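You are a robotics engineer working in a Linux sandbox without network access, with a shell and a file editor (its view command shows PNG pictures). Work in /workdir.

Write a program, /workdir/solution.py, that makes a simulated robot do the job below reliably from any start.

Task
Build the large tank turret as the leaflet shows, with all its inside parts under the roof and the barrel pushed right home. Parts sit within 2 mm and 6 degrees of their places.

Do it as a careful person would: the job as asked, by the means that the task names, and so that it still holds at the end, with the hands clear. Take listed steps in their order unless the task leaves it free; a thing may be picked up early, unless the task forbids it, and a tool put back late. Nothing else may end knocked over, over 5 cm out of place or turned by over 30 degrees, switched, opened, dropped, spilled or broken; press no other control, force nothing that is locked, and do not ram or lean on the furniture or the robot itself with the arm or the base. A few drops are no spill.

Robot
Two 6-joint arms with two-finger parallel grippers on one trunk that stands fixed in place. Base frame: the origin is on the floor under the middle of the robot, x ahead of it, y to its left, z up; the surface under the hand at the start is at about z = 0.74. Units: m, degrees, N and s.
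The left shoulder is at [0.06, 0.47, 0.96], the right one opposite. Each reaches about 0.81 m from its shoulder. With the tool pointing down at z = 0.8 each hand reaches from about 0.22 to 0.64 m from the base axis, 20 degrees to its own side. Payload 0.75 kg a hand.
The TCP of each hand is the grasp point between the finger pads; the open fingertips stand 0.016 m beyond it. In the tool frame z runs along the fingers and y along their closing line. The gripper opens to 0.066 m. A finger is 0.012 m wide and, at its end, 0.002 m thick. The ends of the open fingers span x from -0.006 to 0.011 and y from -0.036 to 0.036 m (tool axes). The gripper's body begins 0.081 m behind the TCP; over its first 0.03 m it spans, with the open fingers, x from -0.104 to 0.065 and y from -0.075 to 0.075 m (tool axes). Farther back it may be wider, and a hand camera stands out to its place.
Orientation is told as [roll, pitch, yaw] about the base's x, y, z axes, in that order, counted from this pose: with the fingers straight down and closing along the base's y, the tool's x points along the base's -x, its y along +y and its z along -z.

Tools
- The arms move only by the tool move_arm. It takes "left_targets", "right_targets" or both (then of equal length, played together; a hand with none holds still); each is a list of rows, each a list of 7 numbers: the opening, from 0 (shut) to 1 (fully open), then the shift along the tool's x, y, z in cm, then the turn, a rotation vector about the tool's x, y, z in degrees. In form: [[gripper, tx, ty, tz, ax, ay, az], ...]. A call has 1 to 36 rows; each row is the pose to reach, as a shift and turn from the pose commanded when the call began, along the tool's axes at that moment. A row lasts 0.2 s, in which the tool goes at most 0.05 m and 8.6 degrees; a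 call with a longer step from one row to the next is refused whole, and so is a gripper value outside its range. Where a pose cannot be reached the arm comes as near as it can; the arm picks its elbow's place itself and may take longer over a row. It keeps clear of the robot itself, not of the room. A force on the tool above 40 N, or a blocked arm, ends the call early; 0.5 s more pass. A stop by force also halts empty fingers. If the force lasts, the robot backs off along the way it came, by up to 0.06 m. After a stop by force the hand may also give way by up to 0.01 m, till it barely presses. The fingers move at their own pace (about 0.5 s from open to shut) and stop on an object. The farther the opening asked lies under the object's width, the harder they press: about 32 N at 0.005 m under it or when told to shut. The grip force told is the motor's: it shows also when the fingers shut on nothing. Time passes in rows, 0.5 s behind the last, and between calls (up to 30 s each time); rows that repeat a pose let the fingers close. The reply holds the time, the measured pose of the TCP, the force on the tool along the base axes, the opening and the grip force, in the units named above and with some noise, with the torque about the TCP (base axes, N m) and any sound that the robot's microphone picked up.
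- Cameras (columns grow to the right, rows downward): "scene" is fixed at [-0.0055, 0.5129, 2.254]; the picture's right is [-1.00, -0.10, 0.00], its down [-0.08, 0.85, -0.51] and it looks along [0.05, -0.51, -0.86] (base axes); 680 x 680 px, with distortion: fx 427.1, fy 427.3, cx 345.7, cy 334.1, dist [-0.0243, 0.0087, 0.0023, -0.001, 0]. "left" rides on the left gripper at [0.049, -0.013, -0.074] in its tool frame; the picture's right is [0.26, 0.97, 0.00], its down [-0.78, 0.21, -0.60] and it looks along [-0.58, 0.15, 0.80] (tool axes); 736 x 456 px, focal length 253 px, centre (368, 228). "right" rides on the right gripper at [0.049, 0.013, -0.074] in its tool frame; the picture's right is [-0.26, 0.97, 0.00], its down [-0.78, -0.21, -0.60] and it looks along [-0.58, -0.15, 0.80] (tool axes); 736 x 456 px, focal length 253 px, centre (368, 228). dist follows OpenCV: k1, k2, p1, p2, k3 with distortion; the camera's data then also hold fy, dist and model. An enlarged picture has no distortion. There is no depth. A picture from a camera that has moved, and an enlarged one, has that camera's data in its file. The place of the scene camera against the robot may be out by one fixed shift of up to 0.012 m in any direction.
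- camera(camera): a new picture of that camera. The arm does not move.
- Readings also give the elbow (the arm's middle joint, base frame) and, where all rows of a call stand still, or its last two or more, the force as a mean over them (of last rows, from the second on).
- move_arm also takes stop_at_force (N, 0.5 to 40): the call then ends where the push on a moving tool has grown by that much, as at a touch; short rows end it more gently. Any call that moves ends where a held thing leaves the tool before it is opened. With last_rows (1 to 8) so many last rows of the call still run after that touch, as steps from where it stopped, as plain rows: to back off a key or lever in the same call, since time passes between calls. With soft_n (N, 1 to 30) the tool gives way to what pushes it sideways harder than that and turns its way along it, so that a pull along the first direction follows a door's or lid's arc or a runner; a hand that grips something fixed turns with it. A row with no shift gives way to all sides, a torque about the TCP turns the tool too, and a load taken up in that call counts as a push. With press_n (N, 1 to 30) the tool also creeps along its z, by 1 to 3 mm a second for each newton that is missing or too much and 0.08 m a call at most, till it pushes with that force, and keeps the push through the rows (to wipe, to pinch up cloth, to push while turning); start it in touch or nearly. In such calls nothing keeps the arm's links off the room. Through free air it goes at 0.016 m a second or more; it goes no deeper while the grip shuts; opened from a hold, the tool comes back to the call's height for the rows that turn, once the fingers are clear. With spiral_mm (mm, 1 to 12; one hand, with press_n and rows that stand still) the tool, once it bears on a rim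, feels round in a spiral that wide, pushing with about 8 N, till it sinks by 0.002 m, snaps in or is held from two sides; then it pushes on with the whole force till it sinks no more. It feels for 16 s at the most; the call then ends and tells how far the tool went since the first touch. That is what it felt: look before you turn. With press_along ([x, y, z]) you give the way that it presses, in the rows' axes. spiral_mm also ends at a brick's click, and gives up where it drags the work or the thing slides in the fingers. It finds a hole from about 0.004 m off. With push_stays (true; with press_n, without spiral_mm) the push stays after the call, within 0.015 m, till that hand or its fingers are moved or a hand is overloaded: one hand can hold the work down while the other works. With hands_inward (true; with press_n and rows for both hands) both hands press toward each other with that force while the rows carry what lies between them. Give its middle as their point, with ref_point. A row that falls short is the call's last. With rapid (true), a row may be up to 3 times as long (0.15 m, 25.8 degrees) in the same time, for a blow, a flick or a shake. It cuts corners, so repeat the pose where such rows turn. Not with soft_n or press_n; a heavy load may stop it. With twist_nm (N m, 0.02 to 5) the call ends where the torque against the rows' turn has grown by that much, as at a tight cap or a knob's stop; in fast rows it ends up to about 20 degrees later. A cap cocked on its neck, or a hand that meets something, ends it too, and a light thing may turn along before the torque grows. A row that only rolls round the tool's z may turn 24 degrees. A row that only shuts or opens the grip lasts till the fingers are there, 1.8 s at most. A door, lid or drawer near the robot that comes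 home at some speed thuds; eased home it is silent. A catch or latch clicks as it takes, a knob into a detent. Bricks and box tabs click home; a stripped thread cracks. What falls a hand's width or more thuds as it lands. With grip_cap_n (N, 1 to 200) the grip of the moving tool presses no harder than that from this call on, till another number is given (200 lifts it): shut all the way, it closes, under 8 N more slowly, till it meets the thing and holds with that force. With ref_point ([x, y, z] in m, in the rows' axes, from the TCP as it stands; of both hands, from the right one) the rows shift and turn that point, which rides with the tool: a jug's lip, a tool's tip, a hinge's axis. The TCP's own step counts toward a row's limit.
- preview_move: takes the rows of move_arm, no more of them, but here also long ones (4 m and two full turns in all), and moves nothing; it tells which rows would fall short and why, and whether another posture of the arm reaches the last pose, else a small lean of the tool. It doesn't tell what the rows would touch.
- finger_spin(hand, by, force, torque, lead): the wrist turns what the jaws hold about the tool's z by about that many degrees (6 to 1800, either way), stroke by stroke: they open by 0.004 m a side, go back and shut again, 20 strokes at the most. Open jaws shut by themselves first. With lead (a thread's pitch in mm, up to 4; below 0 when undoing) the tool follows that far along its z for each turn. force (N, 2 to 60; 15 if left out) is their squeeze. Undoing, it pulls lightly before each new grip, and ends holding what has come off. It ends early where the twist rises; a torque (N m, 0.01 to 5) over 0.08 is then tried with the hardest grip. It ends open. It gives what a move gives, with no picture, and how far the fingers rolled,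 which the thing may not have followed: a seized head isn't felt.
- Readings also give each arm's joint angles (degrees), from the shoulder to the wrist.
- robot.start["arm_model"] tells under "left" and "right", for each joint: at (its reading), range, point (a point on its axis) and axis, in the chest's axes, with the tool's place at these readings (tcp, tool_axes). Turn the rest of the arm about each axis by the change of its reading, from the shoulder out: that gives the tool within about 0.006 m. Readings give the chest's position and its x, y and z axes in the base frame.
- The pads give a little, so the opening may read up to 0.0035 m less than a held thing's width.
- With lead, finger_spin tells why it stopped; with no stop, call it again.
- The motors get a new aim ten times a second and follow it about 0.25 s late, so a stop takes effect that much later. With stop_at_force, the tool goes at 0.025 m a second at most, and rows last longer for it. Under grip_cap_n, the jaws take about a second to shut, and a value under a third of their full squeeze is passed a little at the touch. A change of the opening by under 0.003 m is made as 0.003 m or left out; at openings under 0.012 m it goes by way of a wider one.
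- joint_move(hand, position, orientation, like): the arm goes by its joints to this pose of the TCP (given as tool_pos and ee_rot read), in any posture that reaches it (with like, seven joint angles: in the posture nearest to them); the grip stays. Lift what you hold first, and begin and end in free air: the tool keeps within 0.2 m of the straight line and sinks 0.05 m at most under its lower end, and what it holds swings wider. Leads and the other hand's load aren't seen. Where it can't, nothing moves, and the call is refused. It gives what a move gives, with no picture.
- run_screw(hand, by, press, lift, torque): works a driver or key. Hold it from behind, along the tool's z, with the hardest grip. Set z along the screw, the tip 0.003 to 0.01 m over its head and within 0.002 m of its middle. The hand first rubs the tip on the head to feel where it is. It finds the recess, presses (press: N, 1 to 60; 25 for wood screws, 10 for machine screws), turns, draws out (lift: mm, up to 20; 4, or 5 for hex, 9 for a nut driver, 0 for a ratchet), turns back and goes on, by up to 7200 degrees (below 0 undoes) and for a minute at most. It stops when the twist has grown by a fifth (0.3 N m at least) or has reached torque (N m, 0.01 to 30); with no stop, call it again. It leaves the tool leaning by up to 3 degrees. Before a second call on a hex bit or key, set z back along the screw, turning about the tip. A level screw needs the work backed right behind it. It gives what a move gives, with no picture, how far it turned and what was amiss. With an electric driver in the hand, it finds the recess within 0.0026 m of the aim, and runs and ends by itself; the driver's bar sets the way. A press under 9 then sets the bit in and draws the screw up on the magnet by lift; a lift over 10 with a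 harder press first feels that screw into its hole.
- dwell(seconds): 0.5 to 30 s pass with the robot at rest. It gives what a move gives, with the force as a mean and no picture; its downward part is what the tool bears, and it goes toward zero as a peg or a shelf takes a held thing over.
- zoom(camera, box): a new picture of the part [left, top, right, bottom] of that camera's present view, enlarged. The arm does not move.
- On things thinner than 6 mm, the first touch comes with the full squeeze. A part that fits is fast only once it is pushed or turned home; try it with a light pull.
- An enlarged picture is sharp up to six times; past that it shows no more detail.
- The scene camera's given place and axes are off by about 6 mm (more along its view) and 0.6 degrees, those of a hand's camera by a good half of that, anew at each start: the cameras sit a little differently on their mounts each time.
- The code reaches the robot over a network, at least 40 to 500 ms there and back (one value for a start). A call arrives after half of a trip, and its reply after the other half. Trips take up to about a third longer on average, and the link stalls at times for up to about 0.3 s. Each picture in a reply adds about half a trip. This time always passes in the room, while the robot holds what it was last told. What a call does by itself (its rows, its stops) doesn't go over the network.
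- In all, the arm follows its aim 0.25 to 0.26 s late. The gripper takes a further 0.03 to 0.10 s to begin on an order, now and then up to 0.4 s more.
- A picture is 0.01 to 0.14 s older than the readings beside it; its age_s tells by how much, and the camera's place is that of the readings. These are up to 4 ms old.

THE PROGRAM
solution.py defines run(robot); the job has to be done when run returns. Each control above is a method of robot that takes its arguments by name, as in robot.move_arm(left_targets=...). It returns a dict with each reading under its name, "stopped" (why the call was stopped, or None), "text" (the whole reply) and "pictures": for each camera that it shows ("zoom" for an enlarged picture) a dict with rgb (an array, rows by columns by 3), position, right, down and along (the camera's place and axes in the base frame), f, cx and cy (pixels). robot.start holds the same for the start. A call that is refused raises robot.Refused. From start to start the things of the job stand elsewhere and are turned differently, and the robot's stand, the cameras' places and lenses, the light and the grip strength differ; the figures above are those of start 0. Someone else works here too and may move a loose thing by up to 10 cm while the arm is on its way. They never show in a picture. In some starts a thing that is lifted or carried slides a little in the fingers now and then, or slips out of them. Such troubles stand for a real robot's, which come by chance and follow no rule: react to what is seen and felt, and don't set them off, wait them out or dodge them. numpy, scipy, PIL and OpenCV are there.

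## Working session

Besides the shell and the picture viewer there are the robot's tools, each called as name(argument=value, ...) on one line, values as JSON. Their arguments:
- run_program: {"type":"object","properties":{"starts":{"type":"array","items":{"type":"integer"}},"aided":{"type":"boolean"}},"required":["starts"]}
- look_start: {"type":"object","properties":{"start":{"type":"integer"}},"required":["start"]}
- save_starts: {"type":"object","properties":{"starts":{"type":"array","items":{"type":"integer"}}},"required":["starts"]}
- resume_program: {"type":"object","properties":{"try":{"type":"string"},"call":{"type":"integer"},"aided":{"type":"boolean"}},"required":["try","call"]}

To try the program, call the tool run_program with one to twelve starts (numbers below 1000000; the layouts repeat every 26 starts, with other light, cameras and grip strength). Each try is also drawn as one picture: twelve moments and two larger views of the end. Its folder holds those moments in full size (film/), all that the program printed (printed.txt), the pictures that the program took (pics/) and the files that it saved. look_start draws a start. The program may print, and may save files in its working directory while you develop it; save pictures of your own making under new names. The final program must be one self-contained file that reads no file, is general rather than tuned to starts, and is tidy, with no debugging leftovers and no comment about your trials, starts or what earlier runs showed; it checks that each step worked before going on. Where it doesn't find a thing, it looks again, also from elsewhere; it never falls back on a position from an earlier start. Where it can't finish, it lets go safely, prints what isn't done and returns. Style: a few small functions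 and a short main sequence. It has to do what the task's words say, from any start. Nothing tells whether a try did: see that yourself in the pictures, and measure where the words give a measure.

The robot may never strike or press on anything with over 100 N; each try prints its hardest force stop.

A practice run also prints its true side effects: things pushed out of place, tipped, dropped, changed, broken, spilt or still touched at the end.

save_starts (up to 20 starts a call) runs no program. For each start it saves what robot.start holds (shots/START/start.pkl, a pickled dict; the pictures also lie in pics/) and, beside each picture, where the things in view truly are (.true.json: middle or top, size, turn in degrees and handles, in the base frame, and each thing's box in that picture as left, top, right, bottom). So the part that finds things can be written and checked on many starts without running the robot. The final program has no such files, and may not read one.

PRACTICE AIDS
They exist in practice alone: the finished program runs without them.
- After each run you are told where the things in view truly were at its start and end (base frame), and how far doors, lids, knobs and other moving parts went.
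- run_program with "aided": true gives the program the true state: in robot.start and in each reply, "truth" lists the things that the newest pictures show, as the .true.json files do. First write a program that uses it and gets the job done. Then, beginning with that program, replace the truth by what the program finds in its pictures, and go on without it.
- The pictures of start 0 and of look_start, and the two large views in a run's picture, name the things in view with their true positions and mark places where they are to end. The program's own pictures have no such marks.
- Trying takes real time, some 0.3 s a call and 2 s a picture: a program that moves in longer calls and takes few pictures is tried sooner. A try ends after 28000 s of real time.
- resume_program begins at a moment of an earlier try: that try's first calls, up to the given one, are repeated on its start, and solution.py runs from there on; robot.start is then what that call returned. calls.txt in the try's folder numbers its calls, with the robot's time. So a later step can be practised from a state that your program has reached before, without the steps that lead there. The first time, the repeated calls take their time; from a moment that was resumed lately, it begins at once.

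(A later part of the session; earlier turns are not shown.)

```bash
cd /workdir && ls -la . src dev runs && wc -l src/*.py dev/*.py && cat dev/mk.sh && cat src/a_geom.py src/b_shapes.py
```

```text
.:
total 104
drwxr-xr-x  8 agent agent  4096 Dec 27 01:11 .
drwxr-xr-x 22 root  root   4096 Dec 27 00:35 ..
drwxr-xr-x  2 agent agent  4096 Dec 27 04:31 dev
drwxr-xr-x  2 agent agent  4096 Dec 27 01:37 pics
drwxr-xr-x 40 agent agent  4096 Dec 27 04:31 runs
drwxr-xr-x 28 agent agent  4096 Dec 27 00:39 shots
-rw-r--r--  1 agent agent 70201 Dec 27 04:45 solution.py
drwxr-xr-x  2 agent agent  4096 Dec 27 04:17 src
drwxr-xr-x  3 agent agent  4096 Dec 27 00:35 start0

dev:
total 224
drwxr-xr-x 2 agent agent  4096 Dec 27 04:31 .
drwxr-xr-x 8 agent agent  4096 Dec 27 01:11 ..
-rw-r--r-- 1 agent agent  5302 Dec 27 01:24 P.pkl
-rw-r--r-- 1 agent agent  1550 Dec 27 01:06 allcams.py
-rw-r--r-- 1 agent agent  5654 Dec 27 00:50 base.py
-rw-r--r-- 1 agent agent  4591 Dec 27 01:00 boardfit.py
-rw-r--r-- 1 agent agent  6438 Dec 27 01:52 cal.pkl
-rw-r--r-- 1 agent agent  7231 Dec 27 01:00 cams.pkl
-rw-r--r-- 1 agent agent 11895 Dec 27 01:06 cams2.pkl
-rw-r--r-- 1 agent agent  1346 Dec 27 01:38 cover.py
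-rw-r--r-- 1 agent agent  4249 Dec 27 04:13 env.py
-rw-r--r-- 1 agent agent  1098 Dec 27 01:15 fing.py
-rw-r--r-- 1 agent agent  1545 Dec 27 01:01 kin.py
-rw-r--r-- 1 agent agent  1561 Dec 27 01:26 layouts.py
-rw-r--r-- 1 agent agent  2662 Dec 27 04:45 logger.py
-rwxr-xr-x 1 agent agent   187 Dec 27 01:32 mk.sh
-rw-r--r-- 1 agent agent  1582 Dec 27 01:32 mock.py
-rw-r--r-- 1 agent agent  1102 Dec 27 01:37 plot.py
-rw-r--r-- 1 agent agent  1484 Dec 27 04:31 report.py
-rw-r--r-- 1 agent agent  1526 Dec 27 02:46 resume.py
-rw-r--r-- 1 agent agent  5177 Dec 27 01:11 shapefit.py
-rw-r--r-- 1 agent agent  6773 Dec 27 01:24 shapes0.py
-rw-r--r-- 1 agent agent   670 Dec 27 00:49 sheet.py
-rw-r--r-- 1 agent agent   541 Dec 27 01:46 t_cal.py
-rw-r--r-- 1 agent agent   602 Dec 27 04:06 t_cal2.py
-rw-r--r-- 1 agent agent  1430 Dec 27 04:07 t_cal3.py
-rw-r--r-- 1 agent agent   899 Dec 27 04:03 t_cam.py
-rw-r--r-- 1 agent agent   396 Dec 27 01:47 t_fing.py
-rw-r--r-- 1 agent agent   474 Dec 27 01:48 t_grid.py
-rw-r--r-- 1 agent agent  1087 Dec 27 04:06 t_mount.py
-rw-r--r-- 1 agent agent  1640 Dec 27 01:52 t_paint.py
-rw-r--r-- 1 agent agent  1329 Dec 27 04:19 t_plan.py
-rw-r--r-- 1 agent agent   936 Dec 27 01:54 t_prop.py
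-rw-r--r-- 1 agent agent  1384 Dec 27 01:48 t_res.py
-rw-r--r-- 1 agent agent   866 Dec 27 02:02 t_search.py
-rw-r--r-- 1 agent agent  1016 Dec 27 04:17 t_site.py
-rw-r--r-- 1 agent agent   992 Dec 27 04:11 t_stiff.py
-rw-r--r-- 1 agent agent  2026 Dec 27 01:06 util.py
-rw-r--r-- 1 agent agent  1448 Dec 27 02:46 view.py
-rw-r--r-- 1 agent agent  1897 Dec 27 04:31 x_barrel.py
-rw-r--r-- 1 agent agent   677 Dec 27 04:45 x_build.py
-rw-r--r-- 1 agent agent  1118 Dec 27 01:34 x_ctl.py
-rw-r--r-- 1 agent agent  1484 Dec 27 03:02 x_ins.py
-rw-r--r-- 1 agent agent  1213 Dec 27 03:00 x_joint.py
-rw-r--r-- 1 agent agent   206 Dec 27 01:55 x_search.py
-rw-r--r-- 1 agent agent  1236 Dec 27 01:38 x_survey.py

runs:
total 160
drwxr-xr-x 40 agent agent 4096 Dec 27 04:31 .
drwxr-xr-x  8 agent agent 4096 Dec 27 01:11 ..
drwxr-xr-x  4 agent agent 4096 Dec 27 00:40 003_start0
drwxr-xr-x  4 agent agent 4096 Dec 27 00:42 004_start0
drwxr-xr-x  4 agent agent 4096 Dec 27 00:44 005_start0
drwxr-xr-x  4 agent agent 4096 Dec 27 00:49 006_start10
drwxr-xr-x  4 agent agent 4096 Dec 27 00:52 007_start10
drwxr-xr-x  4 agent agent 4096 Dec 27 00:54 008_start10
drwxr-xr-x  4 agent agent 4096 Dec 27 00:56 009_start10
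drwxr-xr-x  4 agent agent 4096 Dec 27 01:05 010_start10
drwxr-xr-x  4 agent agent 4096 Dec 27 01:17 011_start1
drwxr-xr-x  4 agent agent 4096 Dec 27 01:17 011_start2
drwxr-xr-x  4 agent agent 4096 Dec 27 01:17 011_start4
drwxr-xr-x  4 agent agent 4096 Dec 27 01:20 012_start1
drwxr-xr-x  4 agent agent 4096 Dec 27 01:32 013_start3
drwxr-xr-x  4 agent agent 4096 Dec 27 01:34 014_start3
drwxr-xr-x  4 agent agent 4096 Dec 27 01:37 015_start3
drwxr-xr-x  4 agent agent 4096 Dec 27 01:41 016_start1
drwxr-xr-x  4 agent agent 4096 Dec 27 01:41 016_start13
drwxr-xr-x  4 agent agent 4096 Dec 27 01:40 016_start19
drwxr-xr-x  4 agent agent 4096 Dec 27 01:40 016_start2
drwxr-xr-x  4 agent agent 4096 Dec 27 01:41 016_start22
drwxr-xr-x  4 agent agent 4096 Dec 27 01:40 016_start25
drwxr-xr-x  4 agent agent 4096 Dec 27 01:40 016_start5
drwxr-xr-x  4 agent agent 4096 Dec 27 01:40 016_start6
drwxr-xr-x  4 agent agent 4096 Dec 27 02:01 017_start0
drwxr-xr-x  4 agent agent 4096 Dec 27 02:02 017_start22
drwxr-xr-x  4 agent agent 4096 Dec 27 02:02 017_start5
drwxr-xr-x  4 agent agent 4096 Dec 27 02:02 017_start6
drwxr-xr-x  4 agent agent 4096 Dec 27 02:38 018_start2
drwxr-xr-x  4 agent agent 4096 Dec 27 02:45 019_start2
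drwxr-xr-x  4 agent agent 4096 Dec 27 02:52 020_start2
drwxr-xr-x  4 agent agent 4096 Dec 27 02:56 021_start2
drwxr-xr-x  4 agent agent 4096 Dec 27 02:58 022_start2
drwxr-xr-x  4 agent agent 4096 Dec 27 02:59 023_start2
drwxr-xr-x  4 agent agent 4096 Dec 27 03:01 024_start2
drwxr-xr-x  4 agent agent 4096 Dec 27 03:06 025_start2
drwxr-xr-x  4 agent agent 4096 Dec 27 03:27 026_start2
drwxr-xr-x  4 agent agent 4096 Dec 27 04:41 027_start2
drwxr-xr-x  4 agent agent 4096 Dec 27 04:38 027_start21

src:
total 88
drwxr-xr-x 2 agent agent  4096 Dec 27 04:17 .
drwxr-xr-x 8 agent agent  4096 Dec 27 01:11 ..
-rw-r--r-- 1 agent agent  5479 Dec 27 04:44 a_geom.py
-rw-r--r-- 1 agent agent 11225 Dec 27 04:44 b_shapes.py
-rw-r--r-- 1 agent agent 12550 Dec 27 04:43 c_vision.py
-rw-r--r-- 1 agent agent 10834 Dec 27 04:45 d_arm.py
-rw-r--r-- 1 agent agent  6940 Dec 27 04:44 e_scene.py
-rw-r--r-- 1 agent agent  5539 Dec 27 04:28 e_scene2.py
-rw-r--r-- 1 agent agent 14295 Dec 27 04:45 f_bench.py
   139 src/a_geom.py
   170 src/b_shapes.py
   233 src/c_vision.py
   195 src/d_arm.py
   128 src/e_scene.py
    99 src/e_scene2.py
   306 src/f_bench.py
    24 dev/allcams.py
    98 dev/base.py
    81 dev/boardfit.py
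    16 dev/cover.py
    75 dev/env.py
    15 dev/fing.py
    27 dev/kin.py
    21 dev/layouts.py
    58 dev/logger.py
    27 dev/mock.py
    17 dev/plot.py
    24 dev/report.py
    28 dev/resume.py
    79 dev/shapefit.py
    60 dev/shapes0.py
    14 dev/sheet.py
     9 dev/t_cal.py
    12 dev/t_cal2.py
    25 dev/t_cal3.py
    15 dev/t_cam.py
     6 dev/t_fing.py
     9 dev/t_grid.py
    21 dev/t_mount.py
    21 dev/t_paint.py
    21 dev/t_plan.py
    15 dev/t_prop.py
    22 dev/t_res.py
    14 dev/t_search.py
    15 dev/t_site.py
    16 dev/t_stiff.py
    30 dev/util.py
    24 dev/view.py
    41 dev/x_barrel.py
    19 dev/x_build.py
    19 dev/x_ctl.py
    29 dev/x_ins.py
    23 dev/x_joint.py
     9 dev/x_search.py
    19 dev/x_survey.py
  2368 total
#!/bin/bash
# usage: mk.sh file... : concatenates into solution.py
cd /workdir; cat "$@" > solution.py; python3 -c "import ast;ast.parse(open('solution.py').read())" && wc -l solution.py
"""Builds the large tank turret of the leaflet with two arms and their hand cameras.

Lengths are in millimetres, angles in degrees, and poses are 4 x 4 matrices in the base frame.
"""
import copy
import itertools

import cv2
import numpy as np
from scipy.ndimage import maximum_filter1d
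from scipy.optimize import least_squares
from scipy.spatial.transform import Rotation

# ---------------------------------------------------------------- poses and meshes

X, Y, Z = np.eye(3)
inv = np.linalg.inv
norm = np.linalg.norm


class Trouble(Exception):
    """A step did not work out."""


def unit(v):
    return v / np.maximum(norm(v, axis=-1, keepdims=True), 1e-9)


def pose(axes=np.eye(3), place=(0, 0, 0)):
    T = np.eye(4)
    T[:3, :3], T[:3, 3] = axes, place
    return T


def shift(x=0, y=0, z=0):
    return pose(place=(x, y, z))


def turn(axis, degrees=1):
    return pose(Rotation.from_rotvec(np.multiply(axis, degrees), degrees=True).as_matrix())


def motion(x):
    """The pose with rotation vector x[:3] and shift x[3:]."""
    return shift(*x[3:]) @ turn(x[:3])


def upright(up):
    """The least turn that makes a direction point up."""
    return pose(Rotation.align_vectors([Z], [up])[0].as_matrix())


def rotation_vector(T):
    return Rotation.from_matrix(T[:3, :3]).as_rotvec(degrees=True)


def apply(T, points):
    return points @ T[:3, :3].T + T[:3, 3]


def apply_each(poses, points):
    return points @ np.swapaxes(poses[:, :3, :3], 1, 2) + poses[:, None, :3, 3]


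def lathe(profile, paint, at=np.eye(4), sides=24):
    """A turned body; its (radius, height) profile runs outward, upward and inward."""
    a = np.radians(np.arange(sides) * 360 / sides)
    return apply(at, np.array([np.c_[r * np.cos(a), r * np.sin(a), np.full(sides, z)] for r, z in profile])), paint


def prism(outline, profile, paint):
    """A body over a convex outline; its profile holds (outset, height), with outset None for the middle."""
    outline = np.array(outline, float)
    after = unit(np.roll(outline, -1, 0) - outline) @ [[0, -1], [1, 0]]
    before = np.roll(after, 1, 0)
    mitre = (after + before) / (1 + (after * before).sum(1))[:, None]
    rings = [0 * outline + outline.mean(0) if d is None else outline + d * mitre for d, _ in profile]
    return np.array([np.c_[ring, np.full(len(ring), z)] for ring, (_, z) in zip(rings, profile)]), paint


def oblong(x0, x1, y0, y1):
    return [(x0, y0), (x1, y0), (x1, y1), (x0, y1)]


def box(x0, x1, y0, y1, z0, z1, paint, at=np.eye(4)):
    rings, _ = prism(oblong(x0, x1, y0, y1), [(None, z0), (0, z0), (0, z1), (None, z1)], paint)
    return apply(at, rings), paint


class Mesh:
    """Painted four-cornered faces and the edges between them, made of bodies given as stacks of rings."""

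    def __init__(self, *bodies):
        self.bodies, faces, paints, edges, sides = bodies, [], [], [], []
        for rings, paint in bodies:
            ahead = np.roll(rings, -1, 1)
            bands, n = len(rings) - 1, rings.shape[1]
            index = len(paints) + np.arange(bands * n).reshape(bands, n)
            faces.append(np.stack([rings[:-1], ahead[:-1], ahead[1:], rings[1:]], 2).reshape(-1, 4, 3))
            paints += list(np.repeat(np.broadcast_to(paint, bands), n))
            for end, axis in ((ahead[:-1], 0), (rings[1:], 1)):
                edges.append(np.stack([rings[:-1], end], 2).reshape(-1, 2, 3))
                sides.append(np.c_[index.ravel(), np.roll(index, 1, axis).ravel()])
        self.faces, self.paints = np.concatenate(faces), np.array(paints)
        self.edges, self.sides = np.concatenate(edges), np.concatenate(sides)
        self.normals = unit(np.cross(self.faces[:, 2] - self.faces[:, 0], self.faces[:, 3] - self.faces[:, 1]))
        a, b = self.sides.T
        self.marked = ((self.normals[a] * self.normals[b]).sum(1) < .8) | (self.paints[a] != self.paints[b])
        self.corners = np.unique(self.faces.reshape(-1, 3).round(2), axis=0)
        self.middle = (self.corners.min(0) + self.corners.max(0)) / 2
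        self.radius = norm(self.corners - self.middle, axis=1).max()

    def points(self, step):
        """The corners, and points about a step apart along the long edges."""
        long = self.edges[norm(self.edges[:, 1] - self.edges[:, 0], axis=1) > step]
        points = np.concatenate([self.corners] + [np.linspace(a, b, int(norm(b - a) / step) + 2) for a, b in long])
        return points[np.unique((3 * points / step).round(), axis=0, return_index=True)[1]]

    def joined(self, other, T):
        return Mesh(*self.bodies, *[(apply(T, rings), paint) for rings, paint in other.bodies])


def first_hit(faces, rays):
    """Depth and index of the face that each ray from the origin meets first; index -1 for none."""
    normals = np.cross(faces[:, 2] - faces[:, 0], faces[:, 3] - faces[:, 1])
    offsets = (normals * faces[:, 0]).sum(1)
    front = np.flatnonzero(offsets < 0)
    walls = np.cross(faces[front], np.roll(faces[front], -1, 1)).astype('f4')
    rays = rays.astype('f4')
    inside = np.ones((len(rays), len(front)), bool)
    for k in range(4):
        inside &= rays @ walls[:, k].T <= 1e-4
    ray, face = np.nonzero(inside)
    face = front[face]
    reach = offsets[face] / np.minimum((rays[ray] * normals[face]).sum(1), -1e-9)
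    order = np.argsort(-reach)
    depth, index = np.full(len(rays), np.inf), np.full(len(rays), -1)
    depth[ray[order]], index[ray[order]] = reach[order], face[order]
    return depth, index


# ---------------------------------------------------------------- the kit, the board and the hand

GREEN, BROWN, BRASS, RED, BLACK, GREY, WHITE, STEEL, WOOD, BLUE = range(10)
ALONG_X, ALONG_Y, DOWN = turn(Y, 90), turn(X, -90), turn(Y, 180)
TABLE, BOARD_TOP, BOARD_HALF, GRID = 740, 748, np.array([150, 400]), 50
RIM = [(87.5, 25.1), (78.5, 38.5), (61.5, 50.2), (34.8, 59.4), (-1.1, 61.5), (-31.8, 55.4), (-59.2, 47.2),
       (-78.6, 36.5), (-87.5, 19.1)]
RIM += [(x, -y) for x, y in RIM[::-1]]
LARGE = 60
RACK_AT, RADIO_AT, BREECH_AT, PEGS_AT = (-54.3, 0), (28, 36.4), (41.4, 0), [(-14, 30), (-14, -30)]
CUPOLA_AT, HATCH_AT = (-2.2, 27.1), (5.8, -27.9)
BORE = shift(126.5, 0, 26.5) @ ALONG_X


def rod(radius, z0, z1, paint, at=np.eye(4), sides=12):
    return lathe([(0, z0), (radius, z0), (radius, z1), (0, z1)], paint, at, sides)


def frame(x, y, a, b):
    return prism(oblong(x - a, x + a, y - b, y + b), [(.3, 4), (2.1, 4), (2.1, 10.5), (1.8, 10.5), (.3, 8.5), (.3, 4)], GREY)


def ring(at, inner, outer):
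    return lathe([(inner, 3), (outer, 3), (outer, 6.3), (inner + 1, 6.3), (inner, 5), (inner, 3)], GREEN, shift(*at))


SHELL = Mesh(
    prism(RIM, [(None, 0), (2.4, 0), (5.6, 10), (4.7, 20), (2.4, 35), (0, 50), (-3.3, 50), (1.4, 20), (-3.7, 4), (None, 4)],
          [GREEN] * 6 + [WHITE] * 3),
    frame(*RACK_AT, 13, 28), frame(*RADIO_AT, 15, 8), frame(*BREECH_AT, 20, 10),
    *[lathe([(0, 4), (3, 4), (3, 14.7), (1.8, 16), (0, 16)], GREY, shift(*at), 12) for at in PEGS_AT],
    box(88, 94.5, -24, 24, 0, 46.5, GREEN), box(94.5, 103, -24, 24, 0, 7.5, GREEN),
    *[box(94.5, 100.5, y, y + 3.7, 7.5, 39, GREEN) for y in (-24, 20.3)],
    *[box(100.5, 103, y, y + 11, 7.5, 39, GREEN) for y in (-24, 13)])
ROOF = Mesh(
    prism(RIM, [(None, -6), (-5.2, -6), (-3.2, 0), (0, 0), (0, 3), (None, 3)], [GREY] * 2 + [GREEN] * 3),
    ring(CUPOLA_AT, 18.3, 23), ring(HATCH_AT, 13.3, 17.3),
    *[lathe([(0, 3), (11, 3), (11, 13.5), (10, 15.3), (6, 17.1), (0, 17.7)], GREEN, shift(x), 16) for x in (-46.2, -69.3)],
    *[rod(4.5, 3, 6.4, GREEN, shift(53.2, y)) for y in (-24, 24)])
RADIO = Mesh(box(-15, 15, -8, 8, 0, 27, BLACK), box(-12, 12, -5, 5, 27, 27.1, WHITE),
             *[rod(2.4, 27.1, 27.4, RED, shift(x), 8) for x in (-7.5, 0, 7.5)])
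RACK = Mesh(box(-13, 13, -28, 28, 0, 10, WHITE), *[box(-12.9, 12.9, y - 1.5, y + 1.5, 10, 30, WHITE) for y in (-18, 18)],
            *[rod(4, -28, 28, BRASS, shift(x, 0, z) @ ALONG_Y) for x in (-8.6, 0, 8.6) for z in (15, 24.5)])
SEAT = Mesh(lathe([(0, 10), (3, 10), (3, 1.5), (4.5, 0), (8, 0), (8, 14), (9.2, 14), (11, 15.8), (11, 24.2), (9.2, 26), (0, 26)],
                  [GREY] * 5 + [BROWN] * 5))
BREECH = Mesh(box(-20, 20, -10, 10, 0, 21.7, BLACK), box(-33.6, -5, -12, 12, 12.6, 37, STEEL),
              box(-26.5, -12, -7, 7, 37, 37.1, BLACK), rod(8, -5, 38, GREY, shift(z=28) @ ALONG_X, 24))
CUPOLA = Mesh(lathe([(15, -6), (16.8, -6), (18, -4.7), (18, 0), (23, 0), (23, 16), (16.3, 16), (15, 14.7), (15, 0), (15, -6)],
                    [GREY] * 3 + [GREEN] * 5 + [GREY], sides=30),
              *[box(22, 23.4, -4, 4, 9, 11, BLACK, turn(Z, a)) for a in range(0, 360, 60)])
WIDE_HATCH = Mesh(lathe([(0, -6), (13.5, -6), (14.7, -4.7), (14.7, 0), (21, 0), (21, 2), (6.5, 3.6), (6.5, 10), (6.5, 12),
                         (6.5, 13.5), (5, 15), (0, 15)], [GREY] * 3 + [GREEN] * 4 + [BLACK] + [GREEN] * 3))
SMALL_HATCH = Mesh(lathe([(0, -6), (11.8, -6), (13, -4.7), (13, 0), (17, 0), (17, 2), (16, 3), (0, 3)], [GREY] * 3 + [GREEN] * 4),
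                   box(-9.3, 9.3, -2.5, 2.5, 3, 12.8, GREY))
MANTLET = Mesh(box(0, 5, -20, 20, 0, 38, GREEN),
               lathe([(0, 5), (11, 5), (11, 31.5), (6.3, 31.5), (4.65, 30), (4.65, 7), (0, 7)], GREEN, shift(z=19) @ ALONG_X))
BARREL = Mesh(lathe([(0, -25), (3.3, -25), (4.5, -23.8), (4.5, 0), (6.6, 0), (4.3, 205), (4.8, 205), (4.8, 212), (0, 212)],
                    [STEEL] * 3 + [GREEN] * 5, sides=16))
SITE = Mesh(*[prism(RIM, [(None, 0), (d, 0), (d, 50), (None, 50)], GREEN) for d in (14, 0, -15)], box(80, 138, -32, 32, 0, 50, GREEN))
FINGERTIP, FULL_OPEN = 16.5, 66
FINGER = [(-55, -32, 29, 6.5, 25), (-42, -25, 25, 6, 25), (-26, -16.7, 16.8, 4, 19.3), (FINGERTIP, -1.4, 8.4, 0, 1.9)]


def fingers(opening, sections=FINGER):
    """Both fingers in the tool frame, from sections (z, back, front, inner face, outer face)."""
    bodies = []
    for side in (1, -1):
        rings = [np.c_[oblong(x0, x1, *sorted(side * (opening / 2 + np.array([y0, y1])))), [z] * 4]
                 for z, x0, x1, y0, y1 in sections]
        bodies.append((np.array([0 * rings[0] + rings[0].mean(0), *rings, 0 * rings[0] + rings[-1].mean(0)]), BLACK))
    return Mesh(*bodies)


FINGER_POINTS = fingers(.2).points(5)
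BODY_POINTS = Mesh(box(-108, 69, -79, 79, -110, -77, BLACK), box(-36, 78, -40, 40, -77, -57, BLACK),
                   box(-36, 33, -79, 79, -77, -55, BLACK)).points(16)


def hand_points(openings):
    """Points of the hand in the tool frame, for each of some openings."""
    spread = np.r_[np.sign(FINGER_POINTS * Y), 0 * BODY_POINTS] / 2
    return np.r_[FINGER_POINTS, BODY_POINTS] + np.multiply.outer(np.minimum(openings, FULL_OPEN), spread)


# Fixed on the board, in its frame: the cradle's four blocks, the mantlet's stand, the barrel's notched rests and the label.
FITTINGS = [(-24, -11, 29, 69, 9), (121, 134, 29, 69, 9), (35, 75, 144, 158, 9), (35, 75, -62, -48, 9),
            (-66, -14, -131, -114, 14), (-49, -30, -151, -137, 14),
            *[(x0, x1, y, y + 16, z) for y in (-103, -239) for x0, x1, z in ((-125, -120, 18), (-120, -104, 10.5), (-104, -99, 18))],
            (-149, -131, 214, 378, 0)]
BOARD = Mesh(box(-150, 150, -400, 400, -8, 0, BLUE), *[box(x0, x1, y0, y1, -1, z, WOOD) for x0, x1, y0, y1, z in FITTINGS])
LEAFLET = Mesh(*[box(165 + z / 2.75, 400, -240, 195, 0, z + 30, WHITE) for z in range(40, 265, 30)])  # room left for it
LEANS, ROUND = (0, 8, -8, 16, -16, 25, -25, 34, -34, 43, -43, 52, -52), range(0, 360, 20)
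FLIPS = LEANS + tuple(sign * a for a in (65, 90, 102, 115, 135, 180) for sign in (1, -1))


def grips(width, at, past, headings=(0, 180), leans=LEANS, cost=0):
    """Tool poses that hold a part round the origin of `at`, with the fingertips that far past it."""
    return [(at @ turn(Z, heading) @ turn(Y, -lean) @ DOWN @ shift(-3.5, 0, past - FINGERTIP), width, cost)
            for heading in headings for lean in leans]


def wall_grips(a, b):
    """Grips on the shell's wall between two of its corners; they cost more where the shell would swing in them."""
    at = shift(*(a + b) / 2) @ turn(Z, np.degrees(np.arctan2(*(a - b)[1::-1])))
    return grips(6, at @ turn(X, 9), 10, cost=abs(at[:3, 0] @ at[:3, 3]) / 12)


def closes_freely(points, grip, width):
    """Whether the fingers come down to that width without meeting any of a part's points."""
    x, y, z = apply(inv(grip), points).T
    back, front, inner = (np.interp(z, np.array(FINGER)[:, 0], edge) for edge in np.array(FINGER)[:, 1:4].T)
    return not ((z < FINGERTIP + .3) & (x > back - 1.2) & (x < front + 1.2) & (np.abs(y) > width / 2 + inner + 1.2)).any()


class Part:
    """A thing of the kit: its place in the turret, how it may lie and be held, and where it is now.

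    `turns` counts the ways round that it fits, `sink` is how deep it goes in, and `ups` point up when it lies at rest."""

    def __init__(self, name, mesh, colours, place, turns, sink, ups, holds):
        self.name, self.mesh, self.colours, self.turns, self.sink = name, mesh, colours, turns, sink
        self.places = np.array([place @ turn(Z, a) for a in np.arange(0, 360, 360 / turns)])
        self.rests = [upright(up) for up in unit(np.array(ups, float))]
        fine = mesh.points(2)
        holds = [hold for hold in holds if mesh.radius > LARGE or closes_freely(fine, *hold[:2])]
        self.grips, self.widths, self.costs = map(np.array, zip(*holds))
        self.points, self.pose = mesh.points(6), None

    def laid_flat(self, T):
        """The pose in which the part would lie on level ground that is nearest to a given one."""
        ups = np.array([(T @ inv(self.places[0]) @ place @ inv(rest))[:3, 2] for place in self.places for rest in self.rests])
        middle = shift(*apply(T, self.mesh.middle))
        return middle @ upright(ups[ups[:, 2].argmax()]) @ inv(middle) @ T


def kit():
    """The parts in the leaflet's order."""
    return [
        Part('shell', SHELL, [GREEN, WHITE], np.eye(4), 1, 0, [Z],
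             [g for a, b in zip(RIM[2:15], RIM[3:16]) for g in wall_grips(np.r_[a, 40], np.r_[b, 40])]),
        Part('rack', RACK, [BRASS, WHITE], shift(*RACK_AT, 4), 2, 6.5, [Z, X, Y, -Z],
             grips(25.5, shift(z=25), 4.5, (90, 270)) + grips(56, shift(z=20), 5, leans=FLIPS, cost=1)),
        Part('radio', RADIO, [BLACK, RED, WHITE], shift(*RADIO_AT, 4), 2, 6.5, [Z, Y, X, -Z],
             grips(16, shift(z=21), 3.5, leans=FLIPS) + grips(30, shift(z=21), 3.5, (90, 270), FLIPS)),
        *[Part('seat', SEAT, [BROWN, GREY], shift(*at, 4), 18, 12, [Z, (1, 0, .19), (1, 0, -1.1), -Z],
               grips(22, shift(z=20), 5, ROUND, FLIPS)) for at in PEGS_AT],
        Part('breech', BREECH, [BLACK, GREY, WHITE], shift(*BREECH_AT, 4), 1, 6.5, [Z, Y, -Y, -Z],
             grips(24, shift(-12, 0, 29), 7)
             + [g for a in (90, -90) for g in grips(37, shift(-12, 0, 18.5) @ turn(X, a), 5)]
             + [g for a in range(-130, 131, 20) for g in grips(16, shift(28, 0, 28) @ turn(X, a), 4, leans=LEANS[:9], cost=2)]),
        Part('mantlet', MANTLET, [GREEN], shift(95, 0, 7.5), 1, 32, [(-.285, 0, 1), X, Z, Y, -Y],
             grips(22, shift(21, 0, 19), 6, leans=FLIPS)
             + [g for a in (-90, -45, -20, 20, 45, 90) for g in grips(22, shift(21, 0, 19) @ turn(X, a), 6, leans=LEANS[:7], cost=2)]
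             + grips(40, shift(2.5, 0, 30), 5, leans=FLIPS, cost=3)
             + [g for y in (-14, 14) for g in grips(5, shift(2.5, y, 33), 4, (90, 270), cost=3)]),
        Part('roof', ROOF, [GREEN], shift(z=50), 1, 6, [Z],
             grips(24.5, shift(2.2, -2.7, 3) @ turn(Z, 8.3), 6, leans=LEANS[:9])
             + grips(22, shift(-46.2, 0, 10), 5.5, (0, 30, 150, 180, 210, 330), cost=4)),
        Part('small hatch', SMALL_HATCH, [GREEN], shift(*HATCH_AT, 56.4), 2, 6, [Z, (1, 0, -1.3), (0, 1, -1.5)],
             grips(5, shift(z=9), 4) + grips(18.6, shift(z=9), 4, (90, 270), cost=.5) + grips(5, shift(z=10.5), 3.5, cost=1)
             + grips(34, shift(z=1), 3, range(0, 360, 30), FLIPS, cost=2)),
        Part('cupola', CUPOLA, [GREEN], shift(*CUPOLA_AT, 56.5), 6, 6, [Z, X, -Z], grips(46, shift(z=9), 6, range(0, 360, 15), FLIPS)),
        Part('wide hatch', WIDE_HATCH, [GREEN], shift(*CUPOLA_AT, 72.6), 18, 6, [Z, (1, 0, -1.3)],
             grips(13, shift(z=10), 4.5, ROUND) + grips(13, shift(z=11.5), 4, ROUND, cost=1)
             + grips(42, shift(z=1), 3, (0, 180), FLIPS[7:], cost=2)),
        Part('barrel', BARREL, [GREEN], BORE, 36, 25, [(-1, 0, -.01)],
             [g for heading, cost in ((180, 0), (0, 20)) for a in range(-30, 31, 10)  # the first heading shows the spigot
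              for g in grips(12.3, shift(z=45) @ turn(Z, a) @ turn(Y, -90), 4, [heading], LEANS[:11], cost)])]
```

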